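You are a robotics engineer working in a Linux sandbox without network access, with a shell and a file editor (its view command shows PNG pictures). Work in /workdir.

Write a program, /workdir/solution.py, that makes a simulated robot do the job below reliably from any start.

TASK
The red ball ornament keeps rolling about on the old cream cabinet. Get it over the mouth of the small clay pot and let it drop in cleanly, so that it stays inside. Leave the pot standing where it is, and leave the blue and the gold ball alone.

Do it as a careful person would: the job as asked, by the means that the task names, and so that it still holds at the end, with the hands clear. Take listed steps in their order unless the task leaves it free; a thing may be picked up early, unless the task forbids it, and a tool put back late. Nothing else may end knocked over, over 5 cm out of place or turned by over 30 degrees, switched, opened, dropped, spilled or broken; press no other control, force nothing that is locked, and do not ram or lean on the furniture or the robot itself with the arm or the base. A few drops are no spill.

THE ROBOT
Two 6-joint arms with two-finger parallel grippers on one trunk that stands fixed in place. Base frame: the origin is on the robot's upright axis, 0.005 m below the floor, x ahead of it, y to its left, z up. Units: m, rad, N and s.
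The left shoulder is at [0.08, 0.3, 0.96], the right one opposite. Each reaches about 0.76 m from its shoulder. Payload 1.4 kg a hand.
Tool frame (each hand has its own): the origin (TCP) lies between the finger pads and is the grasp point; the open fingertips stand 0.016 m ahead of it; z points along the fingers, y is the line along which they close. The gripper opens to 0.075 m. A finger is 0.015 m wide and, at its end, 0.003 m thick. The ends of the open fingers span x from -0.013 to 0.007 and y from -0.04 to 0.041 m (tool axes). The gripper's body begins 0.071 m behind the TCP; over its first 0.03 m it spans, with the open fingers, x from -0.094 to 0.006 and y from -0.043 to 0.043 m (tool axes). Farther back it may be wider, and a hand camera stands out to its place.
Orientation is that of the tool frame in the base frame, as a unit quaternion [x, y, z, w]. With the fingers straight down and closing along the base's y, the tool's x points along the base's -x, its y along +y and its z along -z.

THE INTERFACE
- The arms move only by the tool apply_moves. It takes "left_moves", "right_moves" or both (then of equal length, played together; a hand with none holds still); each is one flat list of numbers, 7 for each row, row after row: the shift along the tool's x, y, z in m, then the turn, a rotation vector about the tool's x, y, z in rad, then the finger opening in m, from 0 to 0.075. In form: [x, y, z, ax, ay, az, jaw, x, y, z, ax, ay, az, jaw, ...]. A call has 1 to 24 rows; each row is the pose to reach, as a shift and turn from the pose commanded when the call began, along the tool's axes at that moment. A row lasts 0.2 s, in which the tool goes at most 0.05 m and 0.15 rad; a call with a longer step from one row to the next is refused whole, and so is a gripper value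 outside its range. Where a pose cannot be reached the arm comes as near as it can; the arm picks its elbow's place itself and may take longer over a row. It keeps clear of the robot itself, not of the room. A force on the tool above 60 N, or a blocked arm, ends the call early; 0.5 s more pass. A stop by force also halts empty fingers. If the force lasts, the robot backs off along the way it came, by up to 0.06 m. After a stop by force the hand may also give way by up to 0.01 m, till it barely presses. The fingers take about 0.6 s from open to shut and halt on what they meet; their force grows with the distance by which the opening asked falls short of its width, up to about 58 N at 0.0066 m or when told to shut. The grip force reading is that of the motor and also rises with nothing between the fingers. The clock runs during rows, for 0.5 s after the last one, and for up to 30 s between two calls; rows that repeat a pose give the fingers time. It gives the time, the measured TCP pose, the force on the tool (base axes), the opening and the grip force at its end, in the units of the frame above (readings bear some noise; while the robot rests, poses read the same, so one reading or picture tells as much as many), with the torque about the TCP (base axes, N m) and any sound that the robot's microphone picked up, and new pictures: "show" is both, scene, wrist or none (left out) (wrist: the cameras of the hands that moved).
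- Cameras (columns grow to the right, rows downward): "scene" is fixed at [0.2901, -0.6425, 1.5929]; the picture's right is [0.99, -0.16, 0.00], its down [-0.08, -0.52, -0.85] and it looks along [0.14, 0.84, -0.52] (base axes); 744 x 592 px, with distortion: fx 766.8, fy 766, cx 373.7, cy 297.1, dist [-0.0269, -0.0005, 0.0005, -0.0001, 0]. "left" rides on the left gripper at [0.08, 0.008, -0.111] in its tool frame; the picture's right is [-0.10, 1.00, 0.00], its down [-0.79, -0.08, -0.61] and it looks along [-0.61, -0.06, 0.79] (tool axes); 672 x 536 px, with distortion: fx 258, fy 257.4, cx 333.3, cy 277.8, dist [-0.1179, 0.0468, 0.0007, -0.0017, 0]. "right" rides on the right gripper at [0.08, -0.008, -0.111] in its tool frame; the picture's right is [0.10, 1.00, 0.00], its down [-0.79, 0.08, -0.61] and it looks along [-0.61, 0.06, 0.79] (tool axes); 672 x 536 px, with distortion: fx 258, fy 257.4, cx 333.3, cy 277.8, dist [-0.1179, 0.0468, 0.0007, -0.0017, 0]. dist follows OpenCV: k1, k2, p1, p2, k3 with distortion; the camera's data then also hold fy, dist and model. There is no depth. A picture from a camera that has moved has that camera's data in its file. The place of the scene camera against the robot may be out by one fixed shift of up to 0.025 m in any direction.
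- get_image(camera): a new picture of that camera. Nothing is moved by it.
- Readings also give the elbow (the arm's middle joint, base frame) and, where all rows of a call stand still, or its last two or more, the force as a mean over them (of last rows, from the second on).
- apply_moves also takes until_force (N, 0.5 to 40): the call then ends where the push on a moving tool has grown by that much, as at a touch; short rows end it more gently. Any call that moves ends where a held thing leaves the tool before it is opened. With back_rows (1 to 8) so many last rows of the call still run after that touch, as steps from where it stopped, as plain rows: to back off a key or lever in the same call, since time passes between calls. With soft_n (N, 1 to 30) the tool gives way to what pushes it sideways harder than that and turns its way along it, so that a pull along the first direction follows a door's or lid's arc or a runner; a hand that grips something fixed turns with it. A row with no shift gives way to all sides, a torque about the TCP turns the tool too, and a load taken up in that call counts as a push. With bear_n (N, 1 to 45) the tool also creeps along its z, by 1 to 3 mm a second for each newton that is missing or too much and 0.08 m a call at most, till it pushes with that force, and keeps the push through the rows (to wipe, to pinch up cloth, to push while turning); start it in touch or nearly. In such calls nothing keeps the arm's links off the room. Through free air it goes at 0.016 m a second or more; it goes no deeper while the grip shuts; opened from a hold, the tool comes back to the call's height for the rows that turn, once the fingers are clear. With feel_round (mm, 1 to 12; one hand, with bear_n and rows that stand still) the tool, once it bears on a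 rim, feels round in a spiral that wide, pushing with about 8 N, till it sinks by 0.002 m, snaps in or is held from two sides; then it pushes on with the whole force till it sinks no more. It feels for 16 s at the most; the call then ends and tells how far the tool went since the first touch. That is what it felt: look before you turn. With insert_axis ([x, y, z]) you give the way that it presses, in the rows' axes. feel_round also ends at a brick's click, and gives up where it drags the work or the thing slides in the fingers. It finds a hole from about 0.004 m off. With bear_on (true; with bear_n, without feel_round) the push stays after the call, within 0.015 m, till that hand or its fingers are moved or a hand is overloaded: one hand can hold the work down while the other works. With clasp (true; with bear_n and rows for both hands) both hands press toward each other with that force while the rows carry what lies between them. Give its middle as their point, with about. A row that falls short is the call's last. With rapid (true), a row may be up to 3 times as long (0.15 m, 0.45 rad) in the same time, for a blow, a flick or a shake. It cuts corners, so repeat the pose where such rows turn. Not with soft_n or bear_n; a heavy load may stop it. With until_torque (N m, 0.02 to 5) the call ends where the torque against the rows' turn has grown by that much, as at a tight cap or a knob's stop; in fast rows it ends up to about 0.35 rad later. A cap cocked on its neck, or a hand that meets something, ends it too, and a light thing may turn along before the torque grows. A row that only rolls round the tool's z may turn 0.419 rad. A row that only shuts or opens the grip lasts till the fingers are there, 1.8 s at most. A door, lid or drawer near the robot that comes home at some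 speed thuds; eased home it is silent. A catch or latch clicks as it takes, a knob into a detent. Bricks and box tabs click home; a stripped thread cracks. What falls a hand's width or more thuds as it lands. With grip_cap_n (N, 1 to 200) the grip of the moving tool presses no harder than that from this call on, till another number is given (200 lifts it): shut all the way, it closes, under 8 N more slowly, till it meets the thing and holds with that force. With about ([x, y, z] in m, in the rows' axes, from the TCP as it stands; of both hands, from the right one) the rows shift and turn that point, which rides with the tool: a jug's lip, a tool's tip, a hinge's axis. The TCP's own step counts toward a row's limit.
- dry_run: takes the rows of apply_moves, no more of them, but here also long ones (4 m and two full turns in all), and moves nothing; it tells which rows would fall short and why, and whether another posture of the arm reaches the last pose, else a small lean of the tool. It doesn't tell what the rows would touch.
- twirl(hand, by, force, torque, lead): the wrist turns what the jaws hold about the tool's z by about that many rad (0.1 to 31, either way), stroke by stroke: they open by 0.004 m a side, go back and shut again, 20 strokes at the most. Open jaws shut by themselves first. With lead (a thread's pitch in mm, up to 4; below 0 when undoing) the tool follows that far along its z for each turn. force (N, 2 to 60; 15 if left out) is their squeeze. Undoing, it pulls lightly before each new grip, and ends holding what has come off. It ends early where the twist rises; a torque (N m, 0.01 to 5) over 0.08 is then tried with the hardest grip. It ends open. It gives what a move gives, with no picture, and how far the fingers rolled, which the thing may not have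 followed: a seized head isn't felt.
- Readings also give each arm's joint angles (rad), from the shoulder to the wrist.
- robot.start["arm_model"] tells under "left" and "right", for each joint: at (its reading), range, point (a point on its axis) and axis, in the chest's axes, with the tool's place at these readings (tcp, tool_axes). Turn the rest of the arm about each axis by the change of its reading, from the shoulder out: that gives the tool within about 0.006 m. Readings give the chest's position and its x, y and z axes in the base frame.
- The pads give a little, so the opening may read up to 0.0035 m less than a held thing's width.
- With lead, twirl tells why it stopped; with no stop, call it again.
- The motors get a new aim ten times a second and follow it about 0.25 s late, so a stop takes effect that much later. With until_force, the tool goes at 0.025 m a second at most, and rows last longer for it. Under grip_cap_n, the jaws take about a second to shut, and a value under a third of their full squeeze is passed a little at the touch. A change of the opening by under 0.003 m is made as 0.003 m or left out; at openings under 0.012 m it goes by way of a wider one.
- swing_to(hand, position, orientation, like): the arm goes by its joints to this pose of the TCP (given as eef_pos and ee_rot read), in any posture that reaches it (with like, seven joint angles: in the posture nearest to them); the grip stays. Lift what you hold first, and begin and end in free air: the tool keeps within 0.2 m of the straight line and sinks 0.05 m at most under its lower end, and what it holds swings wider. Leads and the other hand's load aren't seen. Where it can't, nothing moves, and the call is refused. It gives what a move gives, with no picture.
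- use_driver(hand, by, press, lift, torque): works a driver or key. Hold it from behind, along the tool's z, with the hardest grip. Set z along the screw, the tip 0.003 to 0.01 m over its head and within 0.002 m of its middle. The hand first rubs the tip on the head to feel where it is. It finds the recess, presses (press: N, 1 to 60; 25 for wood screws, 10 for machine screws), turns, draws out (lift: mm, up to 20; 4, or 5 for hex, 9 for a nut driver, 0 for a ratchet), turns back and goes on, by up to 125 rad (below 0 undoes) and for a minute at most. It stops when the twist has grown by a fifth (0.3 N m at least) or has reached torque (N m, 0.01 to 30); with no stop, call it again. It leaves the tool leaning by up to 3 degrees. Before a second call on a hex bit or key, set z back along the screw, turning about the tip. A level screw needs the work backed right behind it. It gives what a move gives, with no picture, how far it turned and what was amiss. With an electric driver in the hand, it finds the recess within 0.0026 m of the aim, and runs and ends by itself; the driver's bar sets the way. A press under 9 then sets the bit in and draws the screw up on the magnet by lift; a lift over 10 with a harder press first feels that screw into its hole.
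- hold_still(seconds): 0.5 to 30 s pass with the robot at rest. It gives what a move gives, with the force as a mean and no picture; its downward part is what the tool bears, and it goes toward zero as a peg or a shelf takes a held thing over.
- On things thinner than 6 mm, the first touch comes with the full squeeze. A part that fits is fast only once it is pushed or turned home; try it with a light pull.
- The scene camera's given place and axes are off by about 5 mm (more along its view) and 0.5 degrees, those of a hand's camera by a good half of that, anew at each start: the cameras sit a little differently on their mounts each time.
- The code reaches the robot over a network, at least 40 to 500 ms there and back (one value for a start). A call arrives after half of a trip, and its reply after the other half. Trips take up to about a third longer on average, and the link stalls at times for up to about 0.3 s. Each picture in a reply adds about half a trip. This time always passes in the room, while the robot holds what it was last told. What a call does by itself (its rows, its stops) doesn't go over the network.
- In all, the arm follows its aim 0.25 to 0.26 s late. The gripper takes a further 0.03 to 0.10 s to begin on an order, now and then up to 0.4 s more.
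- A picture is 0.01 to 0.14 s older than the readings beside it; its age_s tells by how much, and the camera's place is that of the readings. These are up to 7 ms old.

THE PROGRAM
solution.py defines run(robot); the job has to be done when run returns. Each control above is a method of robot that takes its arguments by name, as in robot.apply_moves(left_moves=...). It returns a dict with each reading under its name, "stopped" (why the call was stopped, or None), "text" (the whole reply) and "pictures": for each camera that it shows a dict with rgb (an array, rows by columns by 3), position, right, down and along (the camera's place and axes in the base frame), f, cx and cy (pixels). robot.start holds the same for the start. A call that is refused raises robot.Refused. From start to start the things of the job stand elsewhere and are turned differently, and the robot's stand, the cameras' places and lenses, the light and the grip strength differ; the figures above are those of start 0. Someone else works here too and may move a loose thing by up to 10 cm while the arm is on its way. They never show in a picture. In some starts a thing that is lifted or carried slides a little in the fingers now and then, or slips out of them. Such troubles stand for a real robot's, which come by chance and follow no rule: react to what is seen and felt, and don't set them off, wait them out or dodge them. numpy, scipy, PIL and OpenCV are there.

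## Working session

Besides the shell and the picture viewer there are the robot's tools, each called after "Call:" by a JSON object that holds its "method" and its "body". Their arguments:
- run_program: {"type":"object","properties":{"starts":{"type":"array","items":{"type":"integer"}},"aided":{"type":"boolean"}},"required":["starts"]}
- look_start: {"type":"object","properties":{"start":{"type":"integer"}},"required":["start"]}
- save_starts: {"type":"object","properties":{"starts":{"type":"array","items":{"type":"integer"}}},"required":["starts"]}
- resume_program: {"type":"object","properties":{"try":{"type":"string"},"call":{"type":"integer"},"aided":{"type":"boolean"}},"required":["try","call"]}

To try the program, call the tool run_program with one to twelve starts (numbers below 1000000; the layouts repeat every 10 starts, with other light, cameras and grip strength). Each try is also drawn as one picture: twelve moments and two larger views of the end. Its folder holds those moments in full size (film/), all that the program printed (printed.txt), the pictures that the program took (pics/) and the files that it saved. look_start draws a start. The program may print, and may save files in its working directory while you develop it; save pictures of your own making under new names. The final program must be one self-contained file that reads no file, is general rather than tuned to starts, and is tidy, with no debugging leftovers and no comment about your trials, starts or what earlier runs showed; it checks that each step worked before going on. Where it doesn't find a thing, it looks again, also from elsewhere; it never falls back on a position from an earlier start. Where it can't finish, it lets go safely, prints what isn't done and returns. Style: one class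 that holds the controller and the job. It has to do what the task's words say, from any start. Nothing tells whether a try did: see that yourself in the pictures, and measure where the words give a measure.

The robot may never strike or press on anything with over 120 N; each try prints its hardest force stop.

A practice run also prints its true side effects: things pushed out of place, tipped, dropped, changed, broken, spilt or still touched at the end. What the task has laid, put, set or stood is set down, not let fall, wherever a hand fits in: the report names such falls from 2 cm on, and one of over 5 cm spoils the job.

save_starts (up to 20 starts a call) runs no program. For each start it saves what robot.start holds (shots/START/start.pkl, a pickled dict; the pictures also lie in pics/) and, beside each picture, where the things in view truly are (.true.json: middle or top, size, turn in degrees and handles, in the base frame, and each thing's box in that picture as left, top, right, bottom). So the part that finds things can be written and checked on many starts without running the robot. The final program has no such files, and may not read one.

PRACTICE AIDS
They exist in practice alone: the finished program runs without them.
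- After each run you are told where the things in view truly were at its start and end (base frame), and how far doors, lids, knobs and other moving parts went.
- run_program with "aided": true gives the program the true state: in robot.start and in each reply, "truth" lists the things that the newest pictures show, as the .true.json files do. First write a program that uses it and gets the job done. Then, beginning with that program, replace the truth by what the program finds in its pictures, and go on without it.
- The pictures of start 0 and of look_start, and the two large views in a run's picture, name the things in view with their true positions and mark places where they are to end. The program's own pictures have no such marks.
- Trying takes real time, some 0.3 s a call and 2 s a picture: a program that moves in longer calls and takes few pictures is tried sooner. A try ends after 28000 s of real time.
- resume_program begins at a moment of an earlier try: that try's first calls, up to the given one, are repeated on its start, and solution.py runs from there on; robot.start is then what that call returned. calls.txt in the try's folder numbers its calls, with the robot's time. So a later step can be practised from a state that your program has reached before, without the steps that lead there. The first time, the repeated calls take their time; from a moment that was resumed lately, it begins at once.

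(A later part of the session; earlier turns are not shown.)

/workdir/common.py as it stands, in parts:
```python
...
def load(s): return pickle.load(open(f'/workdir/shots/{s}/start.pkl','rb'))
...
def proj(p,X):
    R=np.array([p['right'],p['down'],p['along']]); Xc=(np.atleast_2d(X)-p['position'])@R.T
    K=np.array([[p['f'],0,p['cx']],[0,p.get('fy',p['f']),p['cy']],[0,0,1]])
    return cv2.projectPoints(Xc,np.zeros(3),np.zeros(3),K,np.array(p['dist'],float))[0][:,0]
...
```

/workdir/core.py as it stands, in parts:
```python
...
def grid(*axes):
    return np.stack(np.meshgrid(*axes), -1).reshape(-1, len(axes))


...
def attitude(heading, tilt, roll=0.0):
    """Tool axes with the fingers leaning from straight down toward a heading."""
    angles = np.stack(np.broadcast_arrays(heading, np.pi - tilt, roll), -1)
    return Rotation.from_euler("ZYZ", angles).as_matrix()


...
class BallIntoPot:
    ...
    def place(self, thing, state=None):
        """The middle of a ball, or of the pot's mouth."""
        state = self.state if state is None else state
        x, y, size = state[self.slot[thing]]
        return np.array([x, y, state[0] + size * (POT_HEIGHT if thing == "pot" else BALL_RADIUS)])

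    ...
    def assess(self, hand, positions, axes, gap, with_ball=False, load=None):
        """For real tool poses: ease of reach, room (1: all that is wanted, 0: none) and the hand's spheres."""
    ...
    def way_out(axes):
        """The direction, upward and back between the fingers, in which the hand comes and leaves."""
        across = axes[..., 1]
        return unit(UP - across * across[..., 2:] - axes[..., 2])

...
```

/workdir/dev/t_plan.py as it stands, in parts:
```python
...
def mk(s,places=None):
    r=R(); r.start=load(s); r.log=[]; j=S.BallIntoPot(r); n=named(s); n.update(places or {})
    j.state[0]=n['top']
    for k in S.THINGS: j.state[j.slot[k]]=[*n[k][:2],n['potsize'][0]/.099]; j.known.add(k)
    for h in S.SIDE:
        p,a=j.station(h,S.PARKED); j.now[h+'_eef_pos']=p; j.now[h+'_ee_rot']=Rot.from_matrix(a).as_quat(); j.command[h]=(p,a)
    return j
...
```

```bash
cd /workdir && sed -n 420,1000p core.py
```

```text
    def shows_ball_in_pot(self, camera):
        """Whether the newest picture has the ball's red where it would lie, seen through the mouth."""
        picture = self.pictures[camera]
        position, axes = self.eye(camera)
        mouth, size = self.place("pot"), self.size("pot")

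        def area(points):
            pixels = project(picture, points)
            return cv2.fillPoly(np.zeros(picture["warm"].shape, np.uint8), [np.int32(pixels)], 1) > 0

        angle = np.linspace(0, 2 * np.pi, 24)
        rim = mouth + size * (POT_RADIUS - POT_WALL) * np.c_[np.cos(angle), np.sin(angle), 0 * angle]
        ball = mouth + (BALL_RADIUS * self.size("red") - size * (POT_HEIGHT - POT_WALL)) * UP
        opening = area((rim - position) @ axes)
        disc = area(self.outline("red", ((ball - position) @ axes)[None], axes[2])[0])
        inside, wall = picture["warm"][opening & disc], picture["warm"][opening & ~disc]
        if min(len(inside), len(wall)) < 60:
            return False
        return np.percentile(inside, 70) > max(0.85, np.median(wall) + 0.3)

    # ---- Reach and clearance

    def measure_arm(self, hand):
        """Link lengths and joint ranges from the robot's own model."""
        model, chest = self.now["arm_model"][hand], np.array(self.now["chest position"])
        foot, shoulder, _, elbow, knuckle, swing, roll = np.array(model["point"]) + chest
        axes, tcp = np.array(model["tool_axes"]).T, np.array(model["tcp"]) + chest
        wrist = roll + axes[:, 2] * dot(swing - roll, axes[:, 2])
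        joints = [1, 3, 4, 5, 6]
        arm = {"base": np.r_[foot[:2], shoulder[2]], "offset": np.linalg.norm((shoulder - foot)[:2]),
               "links": np.linalg.norm(np.diff([shoulder, elbow, knuckle, wrist], axis=0), axis=1),
               "wrist": (wrist - tcp) @ axes}
        zero = np.array(model["at"])[joints] - self.posture(arm, tcp[None], axes[None])[0][0]
        arm["range"] = np.array(model["range"])[joints] - zero[:, None]
        return arm

    @staticmethod
    def posture(arm, positions, axes):
        """For tool poses: the joint angles, the reach to spare and points on the wrist and forearm."""
        upper, fore, last = arm["links"]
        wrist = positions + axes @ arm["wrist"]
        out = unit((wrist - arm["base"]) * [1, 1, 0])
        side = np.cross(UP, out)
        swing = np.clip(dot(axes[:, :, 2], side), -1, 1)
        link = unit(axes[:, :, 2] - swing[:, None] * side)
        knuckle, shoulder = wrist - last * link, arm["base"] + arm["offset"] * out
        far, high = dot(knuckle - shoulder, out), (knuckle - shoulder)[:, 2]
        span = np.hypot(far, high)
        bend = np.arccos(np.clip((span ** 2 - upper ** 2 - fore ** 2) / (2 * upper * fore), -1, 1))
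        lean = np.arctan2(far, high) - np.arctan2(fore * np.sin(bend), upper + fore * np.cos(bend))
        pitch = np.arctan2(dot(link, out), link[:, 2]) % (2 * np.pi) - lean - bend
        back = np.cross(link, side)
        roll = np.arctan2(dot(back, axes[:, :, 1]), -dot(back, axes[:, :, 0]))
        elbow = shoulder + upper * (np.sin(lean)[:, None] * out + np.cos(lean)[:, None] * UP)
        angles = np.stack([lean, bend, pitch, np.arcsin(swing), roll], 1)
        return angles, upper + fore - span, np.stack([wrist + 0.06 * back, knuckle, (knuckle + elbow) / 2], 1)

    def obstacles(self, hand, with_ball):
        """Upright cylinders: x, y, the height of the upper end and the radius."""
        position, axes = self.pose(OTHER[hand])
        cylinders = [[*(position + axes @ [-0.04, 0, -0.08])[:2], position[2] + 0.3, 0.09]]
        for thing in self.known:
            if thing == "pot":
                cylinders.append([*self.place(thing), POT_RADIUS * self.size(thing)])
            elif thing != "red" or with_ball:
                radius = BALL_RADIUS * self.size(thing)
                cylinders.append([*(self.place(thing) + 0.8 * radius * UP), radius])
                cylinders.append([*(self.place(thing) + (radius + HANGER) * UP), 0.4 * radius])
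        return np.array(cylinders)

    def assess(self, hand, positions, axes, gap, with_ball=False, load=None):
        """For real tool poses: ease of reach, room (1: all that is wanted, 0: none) and the hand's spheres."""
        arm = self.arm[hand]
        angles, spare, links = self.posture(arm, *self.as_read(hand, positions, axes))
        slack = np.minimum(angles - arm["range"][:, 0], arm["range"][:, 1] - angles).min(1)
        ease = np.minimum(spare / 0.02, slack / 0.15)
        finger = FINGER + [0, gap / 2, 0, 0, 0]
        spheres = np.vstack([finger, finger * [1, -1, 1, 1, 1], BODY * [1, SIDE[hand], 1, 1, 1]])
        if load is not None:
            spheres = np.vstack([spheres, [*load, BALL_RADIUS * self.size("red"), 0.025]])
        centres = positions[:, None] + spheres[:, :3] @ axes.transpose(0, 2, 1)
        centres = np.concatenate([centres, links], 1)
        radius, wanted = np.vstack([spheres[:, 3:], [[0.045, 0.03]] * 3]).T
        room = ((centres[..., 2] - radius - self.top) / np.minimum(wanted, 0.02)).min(1)
        for x, y, height, width in self.obstacles(hand, with_ball):
            beside = np.hypot(centres[..., 0] - x, centres[..., 1] - y) - width
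            above = centres[..., 2] - height
            distance = np.where((beside > 0) & (above > 0), np.hypot(beside, above), np.maximum(beside, above))
            room = np.minimum(room, ((distance - radius) / wanted).min(1))
        return ease, room, (centres, radius)

    @staticmethod
    def way_out(axes):
        """The direction, upward and back between the fingers, in which the hand comes and leaves."""
        across = axes[..., 1]
        return unit(UP - across * across[..., 2:] - axes[..., 2])

    def plan(self, hand, target, point, gap, ways):
        """The best tool axes for bringing a point of the hand to a target: (cost, axes).

        ways(axes) gives the offsets from there that the hand also has to pass.
        The cost is infinite where nothing fits."""
        swing, tilt, roll = np.radians(grid(np.arange(-60, 61, 10), np.arange(12, 91, 3), np.arange(-60, 61, 15))).T
        out = target - self.arm[hand]["base"]
        axes = attitude(np.arctan2(out[1], out[0]) + swing, tilt, roll)
        positions = target - axes @ point
        cost = 0.5 * swing ** 2 + 0.3 * roll ** 2 + 0.5 * (tilt - 0.55) ** 2 + 6 * axes[:, 2, 1] ** 2
        ease, room, (centres, radius) = self.assess(hand, positions, axes, gap)
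        # What stands behind and beside the work is not mapped: keep to the robot's side of the target.
        beyond = (centres[..., 0] + radius).max(1) - max(target[0] + 0.03, 0.6)
        aside = (np.abs(centres[..., 1]) + radius).max(1) - max(abs(target[1]) + 0.07, 0.4)
        cost += 20 * (np.maximum(beyond, 0) + np.maximum(aside, 0))
        for offset in ways(axes):
            ease, room = np.minimum((ease, room), self.assess(hand, positions + offset, axes, gap)[:2])
        cost += 1.5 * (1 - np.minimum(ease, 1)) ** 2 + 6 * (1 - np.minimum(room, 1)) ** 2
        cost[(ease < 0.15) | (room < 0.25)] = np.inf
        return cost.min(), axes[cost.argmin()]

    def plan_grasp(self, hand, ball):
        return self.plan(hand, ball, GRIP_POINT, OPEN, lambda axes: [k * self.way_out(axes) for k in (0.03, 0.06, 0.1)])

    def release_point(self):
        """Where the ball's middle is let go: its underside in the mouth, the fingers over the rim."""
        return self.place("pot") + 0.022 * UP

    def plan_drop(self, hand):
        point = GRIP_POINT if self.held is None else self.held
        return self.plan(hand, self.release_point() + 0.005 * UP, point, 0.065, lambda axes: [0.03 * UP])

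    # ---- Moving

    def play(self, paths, show=False, **options):
        """Run the hands along paths of poses as they are read. False if a call was cut short."""
        count = max(len(positions) for positions, _ in paths.values()) + 1
        before = {hand: self.reading(hand) for hand in paths}
        for first in range(0, count, 24):
            moves = {}
            for hand, (positions, axes) in paths.items():
                origin, frame = self.command[hand]
                rows = np.minimum(np.arange(first, min(first + 24, count)), len(positions) - 1)
                moves[hand + "_moves"] = np.c_[
                    (positions[rows] - origin) @ frame, turn_between(frame, axes[rows]),
                    np.full(len(rows), self.jaw[hand])].ravel().tolist()
                self.command[hand] = positions[rows[-1]], axes[rows[-1]]
            reply = self.robot.apply_moves(show="wrist" if show and first + 24 >= count else "none", **moves, **options)
            self.now.update(reply)
            if reply["stopped"]:
                break
        for hand, (origin, frame) in before.items():
            position, axes = self.reading(hand)
            if reply["stopped"] or np.linalg.norm(position - self.command[hand][0]) > 0.025:
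                self.command[hand] = position, axes
            travel = np.linalg.norm(position - origin) + 0.2 * np.linalg.norm(turn_between(frame, axes))
            self.loosen(self.slot[hand], np.repeat([0.012, 0.03], 3) * np.sqrt(travel + 0.003))
        self.seen = set()
        for camera, picture in (reply.get("pictures") or {}).items():
            self.see(camera, picture)
        return not reply["stopped"]

    def shift(self, offset, show=True, **options):
        """Move the working hand slowly by an offset, keeping its axes."""
        position, axes = self.command[self.hand]
        path = interpolate([(position, axes), (position + offset, axes)], 0.008)
        return self.play({self.hand: path}, show, **options)

    def set_jaw(self, opening, show=False, **options):
        self.jaw[self.hand] = opening
        return self.shift(np.zeros(3), show, **options)

    def travel(self, hand, position, axes, show=False):
        """Go to a real pose by the short way that keeps best clear of everything."""
        load = self.held if hand == self.hand else None
        gap = max(self.jaw[hand], self.now[hand + "_finger_gap"])
        ends = [self.corrected(hand, *self.command[hand]), (position, axes)]
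        detours = [[(p + rise * UP + back * unit((self.arm[hand]["base"] - p) * [1, 1, 0]), r)
                    for rise in (0, 0.03, 0.06, 0.09, 0.13) for back in (0, 0.05)] for p, r in ends]
        best, least = None, np.inf
        for vias in itertools.product(*detours):
            way = [ends[0], *vias, ends[1]]
            positions, frames = interpolate([ends[0]] + way, 0.012)
            ease, room, _ = self.assess(hand, positions, frames, gap, load is None, load)
            if ease.min() < min(ease[0], 0.1) - 0.05 or room.min() < min(room[0], 0.3) - 0.1:
                continue
            steps = np.linalg.norm(np.diff(positions, axis=0), axis=1)
            cost = np.sum(steps + 0.3 * (1 - np.minimum(room[1:], 1)) ** 2)
            if cost < least:
                best, least = way, cost
        if best is None:
            return False
        way = [self.as_read(hand, *pose) for pose in best]
        return self.play({hand: interpolate(way, 0.03 if load is None else 0.016)}, show)

    def station(self, hand, pose):
        x, y, height, heading, tilt = pose
        return np.array([x, SIDE[hand] * y, self.top + height]), attitude(SIDE[hand] * heading, tilt)

    def go_to_station(self, hand, pose):
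        position, axes = self.station(hand, pose)
        return np.linalg.norm(position - self.pose(hand)[0]) < 0.03 or self.travel(hand, position, axes)

    def raise_hands(self):
        """Draw both hands back from the cabinet's edge and lift them to look over the top."""
        paths = {}
        for hand in SIDE:
            position, axes = self.command[hand]
            back = np.array([PARKED[0], position[1], position[2] + 0.015])
            way = [(position, axes), (back, axes), (back + [0.02, 0, 0.16], attitude(0.0, 0.27)),
                   self.station(hand, LOOKOUTS[0])]
            paths[hand] = interpolate(way, 0.03)
        return self.play(paths)

    # ---- The job

    def ball_on_top(self):
        """Whether the newest pictures showed the ball, and outside the pot."""
        apart = np.linalg.norm((self.place("red") - self.place("pot"))[:2])
        return "red" in self.seen and "pot" in self.known and apart > 0.7 * POT_RADIUS

    def ball_at_rest(self, camera):
        """Watch the ball until it has stopped rolling. False if it is out of this camera's sight."""
        last = None
        for _ in range(15):
            self.look(camera, everywhere=True)
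            if not self.ball_on_top():
                return False
            if last is not None and np.linalg.norm(self.place("red") - last) < 0.002:
                break
            last = self.place("red")
            self.robot.hold_still(seconds=0.5)
        return True

    def search(self):
        """Find the ball and the pot again, from one lookout after another."""
        for pose, hand in itertools.product(LOOKOUTS, (self.hand, OTHER[self.hand])):
            if self.go_to_station(OTHER[hand], PARKED) and self.go_to_station(hand, pose):
                if self.ball_at_rest(hand) or self.ball_at_rest("scene"):
                    return True
        return False

    def choose_grasp(self):
        """Choose the hand; the one that cannot reach the pot would have to pass the ball on."""
        drop = {hand: self.plan_drop(hand)[0] for hand in SIDE}
        grasp = {hand: self.plan_grasp(hand, self.place("red")) for hand in SIDE}
        cost = {hand: grasp[hand][0] + min(drop[hand], drop[OTHER[hand]] + 4)
                + np.linalg.norm(self.pose(hand)[0] - self.place("red")) for hand in SIDE}
        hand = min(cost, key=cost.get)
        if np.isinf(cost[hand]):
            return None
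        self.hand = hand
        return grasp[hand][1]

    def grasp_error(self):
        """From the grip point to the ball's middle, in base axes."""
        position, axes = self.pose(self.hand)
        return self.place("red") - position - axes @ GRIP_POINT

    def close_in(self, out):
        """Bring the open fingers round the ball in shrinking steps. False if anything has moved."""
        places = {thing: self.place(thing) for thing in self.known}
        stand_offs = [0.065, 0.04, 0.02, 0.008, 0.0]
        for _ in range(12):
            if not self.shift(self.grasp_error() + stand_offs[0] * out) or "red" not in self.seen:
                return False
            if any(np.linalg.norm(self.place(thing) - place) > 0.015 for thing, place in places.items()):
                return False
            error = self.grasp_error()
            across = abs(error @ self.pose(self.hand)[1][:, 1])
            if len(stand_offs) > 1 and across < 0.005:
                stand_offs.pop(0)
            elif np.linalg.norm(error) < 0.003:
                return True
        return np.linalg.norm(error) < 0.006

    def holding(self):
        """Whether the ball is still between the fingers; if not, they open again."""
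        gap, width = self.now[self.hand + "_finger_gap"], 2 * BALL_RADIUS * self.size("red")
        if self.held is not None and (gap > 0.75 * width or (gap > 0.004 and "red" in self.seen)):
            return True
        self.held = None
        self.set_jaw(OPEN)
        return False

    def pick_up(self, axes):
        """Grip the ball and lift it off the top. On failure the open hand backs off again."""
        hand, out, ball = self.hand, self.way_out(axes), self.place("red")
        start = ball - axes @ GRIP_POINT + 0.1 * out
        if not (self.go_to_station(OTHER[hand], PARKED) and self.travel(hand, start, axes, show=True)):
            return False
        if "red" not in self.seen or np.linalg.norm(self.place("red") - ball) > 0.02:
            return False
        if self.close_in(out):
            self.held = GRIP_POINT
            self.set_jaw(0.0, show=True, grip_cap_n=GRIP_FORCE)
            if self.holding() and np.linalg.norm(self.held - GRIP_POINT) < 0.011:
                self.shift(0.03 * out)
                if self.holding():
                    return True
            self.held = None
            self.set_jaw(OPEN)
        self.shift(out * max((start - self.pose(hand)[0]) @ out, 0), show=False)
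        return False

    def drop_error(self):
        """From the held ball's middle to where it is to be let go, in base axes."""
        position, axes = self.pose(self.hand)
        return self.release_point() - position - axes @ self.held

    def carry_to_pot(self, axes):
        """Hold the ball over the mouth and lower it there. False if the pot or the ball has moved."""
        pot = self.place("pot")
        if not self.travel(self.hand, self.release_point() + 0.035 * UP - axes @ self.held, axes, show=True):
            return False
        heights = [0.018, 0.007, 0.0]
        for _ in range(10):
            if not self.holding() or "pot" not in self.seen or np.linalg.norm(self.place("pot") - pot) > 0.02:
                return False
            error = self.drop_error()
            aside = np.linalg.norm(error[:2])
            if aside < 0.0035 and abs(error[2]) < 0.005:
                return True
            if len(heights) > 1 and aside < 0.006 and -error[2] < heights[0] + 0.008:
                heights.pop(0)
            if not self.shift(error + heights[0] * UP):
                return False
        error = self.drop_error()
        return self.holding() and "pot" in self.seen and np.linalg.norm(error[:2]) < 0.007 and abs(error[2]) < 0.015

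    def let_go(self, out):
        """Open a little so that the ball leaves without a push, then draw away."""
        self.held = None
        self.set_jaw(min(self.now[self.hand + "_finger_gap"] + 0.014, OPEN))
        self.robot.hold_still(seconds=0.5)
        self.jaw[self.hand] = OPEN
        self.shift(out, show=False)

    def look_for_pot(self):
        """With the ball in the hand, find the pot again."""
        for pose in (None, *LOOKOUTS):
            if pose is None or self.go_to_station(self.hand, pose):
                self.look(self.hand, "scene", everywhere=True)
            if not self.holding() or "pot" in self.seen:
                return "pot" in self.seen
        return False

    def deliver(self):
        """Carry the ball to the pot and let it drop. False if it was not let go there."""
        for _ in range(4):
            cost, axes = self.plan_drop(self.hand)
            if np.isinf(cost):
                break
            if self.carry_to_pot(axes):
                self.let_go(0.03 * UP)
                return True
            if not self.holding() or not ("pot" in self.seen or self.look_for_pot()) or self.held is None:
                break
        return False

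    def set_down(self):
        """Put the ball on a free spot between the things, where both hands reach it if there is one."""
        start = self.place("red")
        others = np.array([[*self.place(thing)[:2], start[2]] for thing in self.known - {"red"}])
        spots = [start + part * (end - start) for end in (*others, others.mean(0)) for part in np.arange(0.1, 0.9, 0.1)]
        spots = [spot for spot in spots if np.linalg.norm(others - spot, axis=1).min() > 0.11] + [start]
        spots.sort(key=lambda spot: max(np.linalg.norm(spot - arm["base"]) for arm in self.arm.values()))
        for spot in spots:
            cost, axes = self.plan_grasp(self.hand, spot)
            out = self.way_out(axes)
            if np.isfinite(cost) and self.travel(self.hand, spot - axes @ self.held + 0.04 * out, axes, show=True):
                for height in (0.015, 0.005, 0.0):
                    if self.holding():
                        position, axes = self.pose(self.hand)
                        self.shift(spot + height * out - position - axes @ self.held)
                self.let_go(0.08 * out)
                self.state[self.slot["red"][:2]] = spot[:2]
            if self.held is None or not self.holding():
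                return

    def viewpoints(self, hand):
        """Poses from which the hand's camera looks steeply into the pot, the best first."""
        mouth, picture = self.place("pot"), self.pictures[hand]
        out = unit((mouth - self.arm[hand]["base"]) * [1, 1, 0])
        slope, swing, tilt, roll = np.radians(
            grid([46, 52, 58, 65], np.arange(-45, 46, 15), np.arange(15, 96, 5), np.arange(-90, 91, 30))).T
        sight = np.cos(slope)[:, None] * out - np.sin(slope)[:, None] * UP
        axes = attitude(np.arctan2(out[1], out[0]) + swing, tilt, roll)
        positions = mouth - 0.2 * sight - axes @ picture["offset"]
        u, v = project(picture, np.einsum("ni,nij->nj", sight, axes @ picture["axes"])).T
        in_view = (np.abs(u - picture["cx"]) < picture["cx"] - 70) & (v > 60) & (v < picture["cy"] - 70)
        ease, room, _ = self.assess(hand, positions, axes, OPEN)
        cost = np.linalg.norm(turn_between(self.pose(hand)[1], axes), axis=1) - 3 * slope
        fine = np.flatnonzero(in_view & (ease > 0.3) & (room > 1) & (positions[:, 0] < max(mouth[0], 0.6)))
        return [(positions[i], axes[i]) for i in fine[np.argsort(cost[fine])]]

    def ball_in_pot(self):
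        """Look into the pot with either hand, and with the scene camera."""
        for hand in (self.hand, OTHER[self.hand]):
            poses = self.viewpoints(hand)[:3]
            if poses and self.go_to_station(OTHER[hand], PARKED):
                if any(self.travel(hand, *pose, show=True) for pose in poses) and self.shows_ball_in_pot(hand):
                    return True
            self.look("scene", everywhere=True)
            if self.ball_on_top():
                return False
            if self.shows_ball_in_pot("scene"):
                return True
        return False

    def work(self):
        """Do the job. Returns what is not done, or None."""
        self.see("scene", self.now["pictures"]["scene"], everywhere=True)
        self.raise_hands()
        self.look(*SIDE, everywhere=True)
        found = self.ball_on_top()
        for _ in range(10):
            if not found and not self.search():
                if "pot" not in self.known:
                    return "the clay pot was not found"
                return None if self.ball_in_pot() else "the red ball was seen neither on the cabinet nor in the pot"
            axes = self.choose_grasp()
            if axes is None:
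                return "no hand can safely reach both the red ball and the pot"
            if self.pick_up(axes):
                if self.deliver() and self.ball_in_pot():
                    return None
                if self.held is not None:
                    self.set_down()
                if self.held is not None:
                    return "the red ball could be brought neither to the pot nor back down"
            found = self.ball_at_rest(self.hand)
        return "the red ball got away at every attempt"

    def run(self):
        try:
            trouble = self.work()
        except self.robot.Refused as refusal:
            trouble = f"the robot refused a move ({refusal})"
            self.command = {hand: self.reading(hand) for hand in SIDE}
        if self.held is not None:
            self.set_down()
        for hand in SIDE:
            self.go_to_station(hand, PARKED)
        print(f"Not done: {trouble}." if trouble else "Done: the red ball lies in the clay pot.")


def run(robot):
    BallIntoPot(robot).run()
```

```bash
cd /workdir && cat dev/wrap.py && cat dev/t_plan.py && cat common.py && ls runs | head -40
```

```text
# ---- development recorder
import pickle, time, traceback
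_out = []
def _fmt(v):
    if isinstance(v, np.ndarray):
        if v.shape == (3, 3):
            z = v[:, 2]
            return f"<head {np.degrees(np.arctan2(z[1], z[0])):.0f} tilt {np.degrees(np.arccos(-z[2])):.0f} side {np.degrees(np.arcsin(v[2, 1])):.0f}>"
        return str(np.round(v, 4).tolist())
    if isinstance(v, (float, np.floating)): return f"{v:.3f}"
    if isinstance(v, tuple): return "(" + ", ".join(map(_fmt, v)) + ")"
    if isinstance(v, dict): return "{..}"
    return str(v)
class _Rec:
    def __init__(self, robot):
        self.r = robot; self.start = robot.start; self.Refused = robot.Refused; self.log = [("start", {}, robot.start)]
    def __getattr__(self, name):
        def call(**kw):
            rep = getattr(self.r, name)(**kw); self.log.append((name, kw, rep))
            extra = [l for l in rep["text"].split("\n") if not l.startswith(("time", "left", "right", "chest"))]
            if rep.get("stopped") or extra: _out.append(f"    !! {name} {rep.get('stopped')} {extra}"[:300])
            return rep
        return call
def _trace(name):
    f = getattr(BallIntoPot, name)
    def g(self, *a, **k):
        t = time.process_time(); r = f(self, *a, **k)
        s = f"{self.now['time']:5.1f} #{len(self.robot.log) - 1} {name}({', '.join(map(_fmt, a))}) -> {_fmt(r)}"
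        if name == "see":
            s = "    " + s + " " + " ".join(f"{t_}{np.round(self.place(t_)[:2], 3).tolist()}" for t_ in THINGS if t_ in self.seen) + f" top {self.top:.4f} size {self.size('red'):.3f} {self.size('pot'):.3f}"
            if a[0] == self.hand:
                s += f" held {np.round(1000 * self.held, 1)} derr {np.round(1000 * self.drop_error(), 1)} gap {self.now[self.hand + '_finger_gap']}" if self.held is not None else f" gerr {np.round(1000 * self.grasp_error(), 1)}"
        _out.append(s + f" [{time.process_time() - t:.1f}s]")
        return r
    setattr(BallIntoPot, name, g)
for _n in "see travel plan_grasp plan_drop choose_grasp close_in pick_up carry_to_pot deliver set_down search ball_at_rest ball_in_pot shows_ball_in_pot look_for_pot".split():
    if hasattr(BallIntoPot, _n): _trace(_n)
def run(robot):
    rec = _Rec(robot)
    try:
        BallIntoPot(rec).run()
    finally:
        open("trace.txt", "w").write("\n".join(_out) + "\n")
        pickle.dump(rec.log, open("log.pkl", "wb"))
import sys,time; sys.path[:0]=['/workdir']
from common import *; import solution as S
class R: pass
def mk(s,places=None):
    r=R(); r.start=load(s); r.log=[]; j=S.BallIntoPot(r); n=named(s); n.update(places or {})
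    j.state[0]=n['top']
    for k in S.THINGS: j.state[j.slot[k]]=[*n[k][:2],n['potsize'][0]/.099]; j.known.add(k)
    for h in S.SIDE:
        p,a=j.station(h,S.PARKED); j.now[h+'_eef_pos']=p; j.now[h+'_ee_rot']=Rot.from_matrix(a).as_quat(); j.command[h]=(p,a)
    return j
if __name__=='__main__':
  for s in range(10):
    j=mk(s); t=time.time()
    for h in S.SIDE:
        v=j.viewpoints(h)
        print(s,h,'grasp',S._fmt(j.plan_grasp(h,j.place('red'))),'drop',S._fmt(j.plan_drop(h)),'view',len(v),S._fmt(v[0]) if v else '')
  print(time.time()-t)
import pickle, json, numpy as np, cv2
from scipy.spatial.transform import Rotation as Rot
def load(s): return pickle.load(open(f'/workdir/shots/{s}/start.pkl','rb'))
def truth(s):
    out=[]
    for c in ('scene','left','right'):
        for t in json.load(open(f'/workdir/shots/{s}/pics/000_{c}.true.json'))['things']:
            if not any(o['centre']==t['centre'] for o in out): out.append(t)
    return out
def proj(p,X):
    R=np.array([p['right'],p['down'],p['along']]); Xc=(np.atleast_2d(X)-p['position'])@R.T
    K=np.array([[p['f'],0,p['cx']],[0,p.get('fy',p['f']),p['cy']],[0,0,1]])
    return cv2.projectPoints(Xc,np.zeros(3),np.zeros(3),K,np.array(p['dist'],float))[0][:,0]
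GOLD={0:(.718,-.195),1:(.719,-.224),2:(.705,-.217),3:(.734,-.182),4:(.766,-.245),5:(.808,-.097),6:(.809,-.124),7:(.691,-.212),8:(.772,-.227),9:(.712,-.192)}
def named(s):
    """true places of a start by name"""
    tr=truth(s%10); balls=[t for t in tr if 'ball' in t['name']]; pot=[t for t in tr if 'pot' in t['name']][0]
    top=pot['foot_top_z'][0]; out={'top':top,'size':balls[0]['size'],'potsize':pot['size'],'pot':np.array([*pot['centre'][:2],top])}
    out['red']=np.array(balls[0]['centre']); out['gold']=np.array([*GOLD[s%10],out['red'][2]])
    for b in balls[1:]:
        out['gold' if np.hypot(*(np.array(b['centre'][:2])-GOLD[s%10]))<.03 else 'blue']=np.array(b['centre'])
    return out
002_start0
002_start1
003_start13
003_start14
003_start15
003_start17
003_start18
003_start19
003_start3
003_start4
003_start5
003_start7
003_start8
003_start9
006_start1
```

View /workdir/shots/2/pics/000_scene.png

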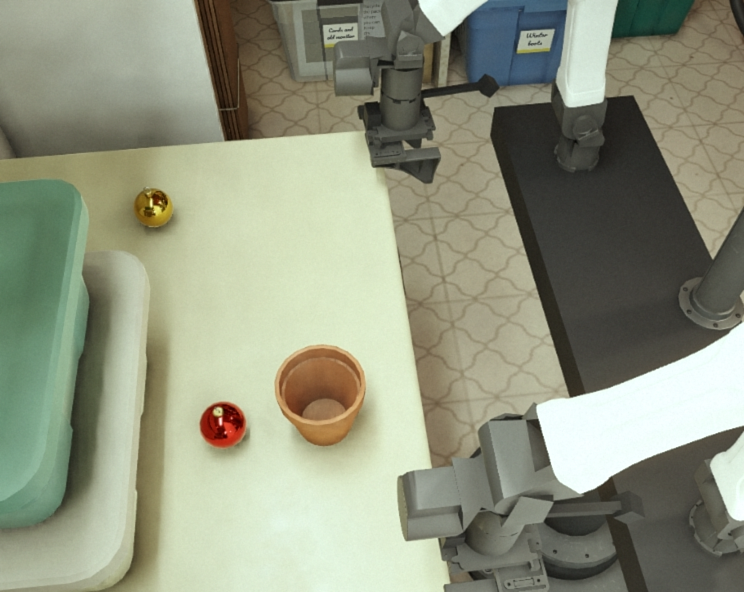

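```bash
cd /workdir && cat core.py dev/wrap.py > solution.py && python dev/t_plan.py && cat shots/2/pics/000_scene.true.json && ls runs/006_start1
```

```text
0 left grasp (0.000, <head -7 tilt 33 side 0>) drop (0.088, <head -17 tilt 51 side 0>) view 165 ([0.5867, 0.1235, 1.0874], <head -27 tilt 40 side -40>)
0 right grasp (inf, <head -6 tilt 12 side -10>) drop (0.114, <head 23 tilt 57 side -0>) view 90 ([0.5887, -0.0485, 1.0828], <head 33 tilt 45 side 45>)
1 left grasp (inf, <head -95 tilt 12 side -10>) drop (inf, <head -109 tilt 12 side -10>) view 0 
1 right grasp (0.057, <head 7 tilt 48 side -0>) drop (0.028, <head 1 tilt 45 side 0>) view 404 ([0.5862, -0.2552, 1.0918], <head -29 tilt 45 side -45>)
2 left grasp (inf, <head -77 tilt 12 side -10>) drop (0.000, <head -22 tilt 33 side 0>) view 622 ([0.5225, 0.1523, 1.0845], <head -52 tilt 35 side -35>)
2 right grasp (inf, <head -22 tilt 12 side -10>) drop (0.077, <head 44 tilt 54 side -0>) view 50 ([0.5624, 0.0804, 1.1225], <head 44 tilt 60 side 60>)
3 left grasp (inf, <head -92 tilt 12 side -10>) drop (inf, <head -107 tilt 12 side -10>) view 0 
3 right grasp (0.105, <head 11 tilt 48 side 0>) drop (0.028, <head -0 tilt 45 side 0>) view 178 ([0.596, -0.2221, 1.0821], <head -0 tilt 35 side -35>)
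4 left grasp (0.056, <head -45 tilt 48 side 0>) drop (inf, <head -102 tilt 12 side -10>) view 0 
4 right grasp (0.003, <head 17 tilt 36 side 0>) drop (0.041, <head 8 tilt 48 side 0>) view 165 ([0.6018, -0.1435, 1.0779], <head 8 tilt 40 side -40>)
5 left grasp (0.016, <head -5 tilt 33 side 0>) drop (0.276, <head -26 tilt 72 side 0>) view 16 ([0.6838, 0.0847, 1.0889], <head -26 tilt 60 side -60>)
5 right grasp (0.469, <head 47 tilt 48 side 0>) drop (0.250, <head 25 tilt 72 side 0>) view 19 ([0.6835, -0.0938, 1.0893], <head 25 tilt 60 side 60>)
6 left grasp (1.091, <head -24 tilt 48 side 0>) drop (0.181, <head -43 tilt 66 side 0>) view 18 ([0.5805, -0.0785, 1.1135], <head -43 tilt 60 side -60>)
6 right grasp (3.277, <head 21 tilt 54 side 12>) drop (0.003, <head 17 tilt 36 side -0>) view 379 ([0.586, -0.1619, 1.1291], <head 47 tilt 55 side 55>)
7 left grasp (0.000, <head -29 tilt 33 side 0>) drop (0.041, <head -42 tilt 48 side 0>) view 140 ([0.5555, -0.0411, 1.0969], <head -42 tilt 50 side -50>)
7 right grasp (0.136, <head 17 tilt 39 side 0>) drop (0.000, <head 25 tilt 33 side 0>) view 595 ([0.5317, -0.1143, 1.0825], <head 55 tilt 40 side 40>)
8 left grasp (0.195, <head -14 tilt 48 side 0>) drop (0.373, <head -51 tilt 81 side 0>) view 3 ([0.5536, -0.1823, 1.102], <head -51 tilt 70 side -70>)
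8 right grasp (0.102, <head 5 tilt 48 side -0>) drop (0.000, <head 5 tilt 33 side 0>) view 679 ([0.5517, -0.2888, 1.1158], <head 20 tilt 40 side 34>)
9 left grasp (0.000, <head -45 tilt 33 side 0>) drop (0.226, <head -73 tilt 63 side -0>) view 37 ([0.4948, -0.1511, 1.1034], <head -53 tilt 55 side -55>)
9 right grasp (0.000, <head 33 tilt 33 side 0>) drop (0.000, <head 14 tilt 33 side 0>) view 846 ([0.4756, -0.1989, 1.1131], <head 29 tilt 30 side 14>)
0.29120326042175293
{"time_s": 0.0, "things": [{"name": "ball ornament", "centre": [0.611, 0.13, 0.926], "size": [0.055, 0.055, 0.061], "yaw": -45.0, "tilt": 0, "foot_top_z": [0.896, 0.957], "box": [199, 401, 247, 449]}, {"name": "clay pot", "centre": [0.495, 0.127, 0.943], "size": [0.1, 0.1, 0.093], "yaw": 10.0, "tilt": 0, "foot_top_z": [0.896, 0.99], "box": [274, 344, 366, 447]}, {"name": "ball ornament", "centre": [0.535, 0.378, 0.926], "size": [0.055, 0.055, 0.061], "yaw": 179.0, "tilt": 0, "foot_top_z": [0.896, 0.957]}, {"name": "old cabinet left drawer", "centre": [0.553, 0.21, 0.752], "handles": [[0.367, 0.219, 0.776]], "moves": "slides", "axis": [-1.0, 0.02, 0.0], "now": 0.0, "shut_open": [0.0, 0.38]}, {"name": "old cabinet right drawer", "centre": [0.546, -0.169, 0.752], "handles": [[0.36, -0.171, 0.776]], "moves": "slides", "axis": [-1.0, 0.02, 0.0], "now": 0.0, "shut_open": [0.0, 0.38], "box": [397, 246, 406, 298]}, {"name": "ball ornament", "centre": [0.705, -0.217, 0.926], "size": [0.055, 0.055, 0.061], "yaw": 179.0, "tilt": 0, "foot_top_z": [0.896, 0.957], "box": [133, 187, 174, 227]}]}calls.txt
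film
film.png
log.pkl
pics
printed.txt
rec.txt
solution.py
```

```bash
cd /workdir && cat > dev/t_l2.py <<'E'
import sys; sys.path[:0]=['/workdir','/workdir/dev']
from t_plan import *
s=int(sys.argv[1])
j=mk(s)
for hand in S.SIDE:
    target=j.place('red')
    G=S.grid(np.arange(-90, 91, 5), np.arange(12, 91, 2), np.arange(-180, 180, 10))
    swing,tilt,roll=np.radians(G).T
    out=target-j.arm[hand]['base']
    axes=S.attitude(np.arctan2(out[1],out[0])+swing,tilt,roll)
    pos=target-axes@S.GRIP_POINT
    ease,room,(c,r)=j.assess(hand,pos,axes,S.OPEN)
    e2,r2=ease.copy(),room.copy()
    for k in (.03,.06,.1):
        e,rr,_=j.assess(hand,pos+k*j.way_out(axes),axes,S.OPEN); e2=np.minimum(e2,e); r2=np.minimum(r2,rr)
    front=(c[...,0]+r).max(1)
    print(hand,'at grasp ok',((ease>.15)&(room>.25)).sum(),'with way',((e2>.15)&(r2>.25)).sum())
    sc=np.minimum(np.minimum(ease,room),1)-np.abs(axes[:,2,1])*0.5
    for i in np.argsort(-sc)[:12]: print('  ',G[i],'side %.0f'%np.degrees(np.arcsin(axes[i,2,1])),'%.2f %.2f | %.2f %.2f front %.3f'%(ease[i],room[i],e2[i],r2[i],front[i]))
    print('  with way')
    sc=np.minimum(np.minimum(e2,r2),1)-np.abs(axes[:,2,1])*0.5
    for i in np.argsort(-sc)[:12]: print('  ',G[i],'side %.0f'%np.degrees(np.arcsin(axes[i,2,1])),'%.2f %.2f | %.2f %.2f front %.3f'%(ease[i],room[i],e2[i],r2[i],front[i]))
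    print(j.arm[hand])
E
python dev/t_l2.py 2
```

```text
left at grasp ok 1 with way 0
   [-25  32 -20] side -10 0.24 0.27 | -0.97 0.27 front 0.688
   [-30  34 -20] side -11 0.35 0.24 | -0.91 0.24 front 0.690
   [-25  34 -20] side -11 0.63 0.20 | -0.53 0.20 front 0.686
   [-35  36 -20] side -12 0.38 0.20 | -0.94 0.20 front 0.691
   [-30  36 -20] side -12 0.72 0.18 | -0.49 0.18 front 0.688
   [-20  30 -10] side -5 0.12 0.18 | -1.10 0.18 front 0.688
   [-25  32 -10] side -5 0.32 0.12 | -0.90 0.12 front 0.688
   [-20  32 -10] side -5 0.52 0.10 | -0.64 0.10 front 0.685
   [-30  32 -10] side -5 0.09 0.11 | -1.20 0.06 front 0.691
   [-10  30   0] side 0 0.42 0.04 | -0.70 0.04 front 0.683
   [-15  30 -10] side -5 0.27 0.07 | -0.90 0.07 front 0.685
   [-35  38 -20] side -12 0.73 0.13 | -0.56 0.13 front 0.690
  with way
   [-20  36 -20] side -12 1.27 0.08 | 0.27 0.08 front 0.679
   [-15  34 -10] side -6 1.09 0.00 | 0.06 0.00 front 0.679
   [-25  38 -20] side -12 1.39 0.06 | 0.36 0.06 front 0.682
   [-30  40 -20] side -13 1.44 0.06 | 0.34 0.06 front 0.684
   [-20  38 -20] side -12 1.66 0.02 | 0.74 0.02 front 0.677
   [-30  42 -20] side -13 1.81 0.00 | 0.76 0.00 front 0.682
   [-25  36 -10] side -6 1.09 -0.03 | -0.01 -0.06 front 0.684
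   [-20  36 -10] side -6 1.32 -0.07 | 0.30 -0.07 front 0.680
   [-35  42 -20] side -13 1.41 -0.00 | 0.22 -0.00 front 0.686
   [-25  40 -20] side -13 1.77 -0.01 | 0.80 -0.01 front 0.679
   [-15  36 -10] side -6 1.50 -0.08 | 0.55 -0.08 front 0.677
   [-10  34   0] side 0 1.26 -0.15 | 0.30 -0.15 front 0.677
{'base': array([0.0601, 0.3   , 0.9599]), 'offset': np.float64(0.020000249998437525), 'links': array([0.26405045, 0.25223658, 0.07403336]), 'wrist': array([-4.39488351e-02,  1.45174391e-05, -1.66265654e-01]), 'range': array([[-1.53615059,  2.05922941],
       [-0.20504165,  2.81437835],
       [-1.29572099,  1.77605901],
       [-1.53586658,  1.53591342],
       [-2.05122915,  2.06775085]])}
right at grasp ok 0 with way 0
   [10 56 20] side 16 -0.20 -0.35 | -0.20 -0.60 front 0.669
   [ 5 54 20] side 16 -0.39 -0.41 | -0.39 -0.52 front 0.666
   [30 60  0] side 0 -0.55 -0.50 | -0.55 -0.50 front 0.669
   [10 58 20] side 17 0.15 -0.41 | 0.15 -0.68 front 0.667
   [15 56 20] side 16 -0.44 -0.39 | -0.44 -0.56 front 0.675
   [ 5 56 20] side 16 -0.03 -0.44 | -0.03 -0.60 front 0.664
   [20 58 20] side 17 -0.40 -0.44 | -0.40 -0.50 front 0.678
   [ 5 54 10] side 8 -0.42 -0.52 | -0.42 -0.84 front 0.663
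   [15 58 20] side 17 -0.09 -0.45 | -0.09 -0.64 front 0.673
   [25 60 20] side 17 -0.45 -0.41 | -0.45 -0.41 front 0.682
   [ 5 58 20] side 17 0.32 -0.47 | 0.32 -0.68 front 0.662
   [10 60 20] side 17 0.49 -0.47 | 0.49 -0.76 front 0.666
  with way
   [30 60  0] side 0 -0.55 -0.50 | -0.55 -0.50 front 0.669
   [25 60 20] side 17 -0.45 -0.41 | -0.45 -0.41 front 0.682
   [20 58 20] side 17 -0.40 -0.44 | -0.40 -0.50 front 0.678
   [ 5 54 20] side 16 -0.39 -0.41 | -0.39 -0.52 front 0.666
   [25 60 10] side 9 -0.33 -0.59 | -0.33 -0.59 front 0.675
   [ 0 54 20] side 16 -0.29 -0.53 | -0.29 -0.53 front 0.660
   [20 60 20] side 17 -0.07 -0.48 | -0.07 -0.52 front 0.677
   [10 54 20] side 16 -0.56 -0.28 | -0.56 -0.51 front 0.671
   [15 56 20] side 16 -0.44 -0.39 | -0.44 -0.56 front 0.675
   [25 60  0] side 0 -0.17 -0.69 | -0.17 -0.71 front 0.666
   [25 58  0] side -0 -0.50 -0.68 | -0.50 -0.72 front 0.668
   [25 58 10] side 8 -0.65 -0.57 | -0.65 -0.57 front 0.676
{'base': array([ 0.0601, -0.3   ,  0.9599]), 'offset': np.float64(0.020000249998437525), 'links': array([0.26394986, 0.25225586, 0.07399932]), 'wrist': array([-4.40157924e-02, -8.18000000e-05, -1.66308030e-01]), 'range': array([[-1.53602768,  2.05935232],
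       [-0.20552431,  2.81389569],
       [-1.29535565,  1.77642435],
       [-1.54986999,  1.52191001],
       [-2.05969761,  2.05928239]])}
```

```bash
cd /workdir && cat dev/overlay.py; ls dev; python - <<'E'
import sys; sys.path[:0]=['/workdir']
from common import *
tiles=[]
for s in range(10):
    st=load(s); p=st['pictures']['scene']
    for h in ('left','right'):
        pos=np.array(st[h+'_eef_pos']); R=Rot.from_quat(st[h+'_ee_rot']).as_matrix()
        c=proj(p,pos+R@[-0.0,0,-0.07])[0]; d=np.linalg.norm(pos-p['position'])
        v=(np.array(p['position'])-pos)@R; v/=np.linalg.norm(v)
        print(s,h,np.round(c),round(d,2),np.round(v,2))
E
```

```text
import sys; sys.path.insert(0,'/workdir')
from common import *
run=sys.argv[1]; tags=sys.argv[2].split(',')
log=pickle.load(open(f'/workdir/runs/{run}/log.pkl','rb'))
ims=[]
for tag,r in log:
    if tag not in tags: continue
    for c,p in r['pictures'].items():
        if c=='scene': continue
        im=p['rgb'][:,:,::-1].copy()
        for t in r['truth']:
            a=np.linspace(0,2*np.pi,40)
            if 'ball' in t['name']:
                C=np.array(t['centre'])-[0,0,.003]; v=C-p['position']; d=np.linalg.norm(v); v/=d
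                e=np.cross(v,[0,0,1]); e/=np.linalg.norm(e); f=np.cross(v,e); rr=t['size'][0]/2
                X=p['position']+v+np.tan(np.arcsin(rr/d))*(np.cos(a)[:,None]*e+np.sin(a)[:,None]*f)
            elif 'pot' in t['name']:
                rr=t['size'][0]/2
                X=np.c_[t['centre'][0]+rr*np.cos(a),t['centre'][1]+rr*np.sin(a),0*a+t['foot_top_z'][1]]
            else: continue
            X=X[(X-p['position'])@p['along']>0.3*np.linalg.norm(X-p['position'],axis=1)]
            if len(X):
              for u in proj(p,X): cv2.circle(im,tuple(np.int32(np.round(u))),1,(0,255,0),-1)
        im=im[::-1,::-1][130:].copy()
        cv2.putText(im,tag+' '+c,(5,20),0,.7,(0,0,255),2)
        ims.append(im)
while len(ims)%3: ims.append(ims[0]*0)
out=np.vstack([np.hstack(ims[i:i+3]) for i in range(0,len(ims),3)])
cv2.imwrite('/workdir/pics/ov.png',cv2.resize(out,None,fx=.8,fy=.8,interpolation=cv2.INTER_AREA))
aided1.py
hand.pkl
overlay.py
t_err.py
t_hand.py
t_l2.py
t_mount.py
t_plan.py
t_scene.py
vis.py
wrap.py
0 left [281. 332.] 1.18 [ 0.01 -0.8  -0.6 ]
0 right [326. 742.] 0.79 [ 0.02 -0.43 -0.9 ]
1 left [132. 191.] 1.23 [ 0.02 -0.79 -0.61]
1 right [255. 543.] 0.85 [ 0.05 -0.44 -0.9 ]
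2 left [528. 534.] 0.89 [-0.2   0.26 -0.94]
2 right [429. 126.] 1.2 [-0.15  0.69 -0.71]
3 left [179. 224.] 1.53 [ 0.2  -0.74 -0.64]
3 right [347. 452.] 1.15 [ 0.26 -0.46 -0.85]
4 left [297. 509.] 0.81 [ 0.26  0.32 -0.91]
4 right [476. 257.] 1.14 [ 0.1   0.75 -0.65]
5 left [234. 259.] 1.11 [ 0.16 -0.76 -0.63]
5 right [475. 501.] 0.78 [ 0.36 -0.31 -0.88]
6 left [474. 728.] 0.74 [ 0.05  0.54 -0.84]
6 right [477. 356.] 1.19 [ 0.11  0.85 -0.52]
7 left [345. 486.] 1.11 [ 0.23  0.45 -0.86]
7 right [475. 228.] 1.49 [ 0.16  0.75 -0.64]
8 left [290. 233.] 1.92 [ 0.23 -0.81 -0.54]
8 right [345. 400.] 1.44 [ 0.24 -0.67 -0.7 ]
9 left [283. 503.] 0.77 [ 0.28  0.37 -0.88]
9 right [410. 245.] 1.15 [ 0.19  0.78 -0.6 ]
```

```bash
cd /workdir && cat > solution.py <<'E'
import numpy as np, pickle
from scipy.spatial.transform import Rotation as Rot
def run(robot):
    p=robot.start['pictures']['scene']; c=np.array(p['position']); r,d,v=[np.array(p[k]) for k in ('right','down','along')]
    log=[robot.start]
    rows=[]
    for k in range(1,9): rows+=[0.03*min(k,1),0,-0.02*k,0,0,0,0.075]
    robot.apply_moves(right_moves=rows,show='none')
    z=r
    for name,x in (('side',d),('front',v),('mid',(d+v)/2**.5)):
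        R=np.c_[x,np.cross(z,x),z]
        pos=c+0.5*v-R@[0,0,-0.06]
        try:
            robot.swing_to(hand='right',position=pos.tolist(),orientation=Rot.from_matrix(R).as_quat().tolist())
        except robot.Refused as e: print(name,e); continue
        robot.hold_still(seconds=0.5)
        rep=robot.get_image(camera='scene'); log.append(rep); print(name,sorted(rep)[:30] if name=='side' else '')
    pickle.dump(log,open('log.pkl','wb'))
E
```

```text
(no output)
```

Call:
{"method": "run_program", "body": {"starts": [0], "aided": true}}

```text
start 0: the program ran to its end; ended at 10 s after 10 calls; force stops 0; side effects: none; picture: runs/007_start0/film.png
truly, at the start (base frame, m): ball ornament middle [0.455, 0.252, 0.935], turned 93.0 degrees; clay pot middle [0.577, 0.04, 0.952], turned -117.0 degrees; ball ornament middle [0.549, 0.376, 0.935], turned 179.0 degrees; old cabinet left drawer middle [0.567, 0.232, 0.761], slid to 0.0 (shut 0.0, open 0.38); old cabinet right drawer middle [0.56, -0.147, 0.761], slid to 0.0 (shut 0.0, open 0.38); ball ornament middle [0.718, -0.195, 0.935], turned 179.0 degrees
truly, at the end (base frame, m): ball ornament middle [0.455, 0.252, 0.935], turned 93.0 degrees; clay pot middle [0.577, 0.04, 0.952], turned -117.0 degrees; ball ornament middle [0.549, 0.376, 0.935], turned 179.0 degrees; old cabinet left drawer middle [0.567, 0.232, 0.761], slid to 0.0 (shut 0.0, open 0.38)
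truly, parts that move: old cabinet left drawer slides from 0 (shut) to 380 (open) mm: 0 at the start, 0 to 0 on the way, 0 at the end; old cabinet right drawer slides from 0 (shut) to 380 (open) mm: 0 at the start, 0 to 0 on the way, 0 at the end
side ['pictures', 'stopped', 'taken', 'text', 'truth']
front 
mid
```

```bash
cd /workdir && cat runs/007_start0/calls.txt | cut -c1-300; ls runs/007_start0/pics; python - <<'E'
import sys; sys.path[:0]=['/workdir']
from common import *
log=pickle.load(open('runs/007_start0/log.pkl','rb'))
print(log[1]['text'], log[1]['taken'], {k:v for k,v in log[1]['pictures']['scene'].items() if k!='rgb'})
ims=[cv2.resize(r['pictures']['scene']['rgb'][100:500,160:560,::-1],None,fx=2,fy=2,interpolation=cv2.INTER_CUBIC) for r in log[1:]]
cv2.imwrite('pics/hand3.png',np.hstack(ims[:2]))
E
```

```text
1 2.2 s apply_moves
2 3.4 s swing_to
3 4.5 s hold_still
4 4.6 s get_image
5 6.0 s swing_to
6 7.2 s hold_still
7 7.2 s get_image
8 8.4 s swing_to
9 9.5 s hold_still
10 9.6 s get_image
000_left.json
000_left.png
000_right.json
000_right.png
000_scene.json
000_scene.png
004_scene.json
004_scene.png
007_scene.json
007_scene.png
010_scene.json
010_scene.png
taken  {'position': array([ 0.2901, -0.6425,  1.5929]), 'right': array([ 0.9872, -0.1595,  0.    ]), 'down': array([-0.0836, -0.5175, -0.8516]), 'along': array([ 0.1359,  0.8407, -0.5242]), 'f': 766.8, 'cx': 373.7, 'cy': 297.1, 'fy': 766.0, 'dist': array([-0.0269, -0.0005,  0.0005, -0.0001,  0.    ]), 'model': 'radial', 'age_s': 0.113}
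```

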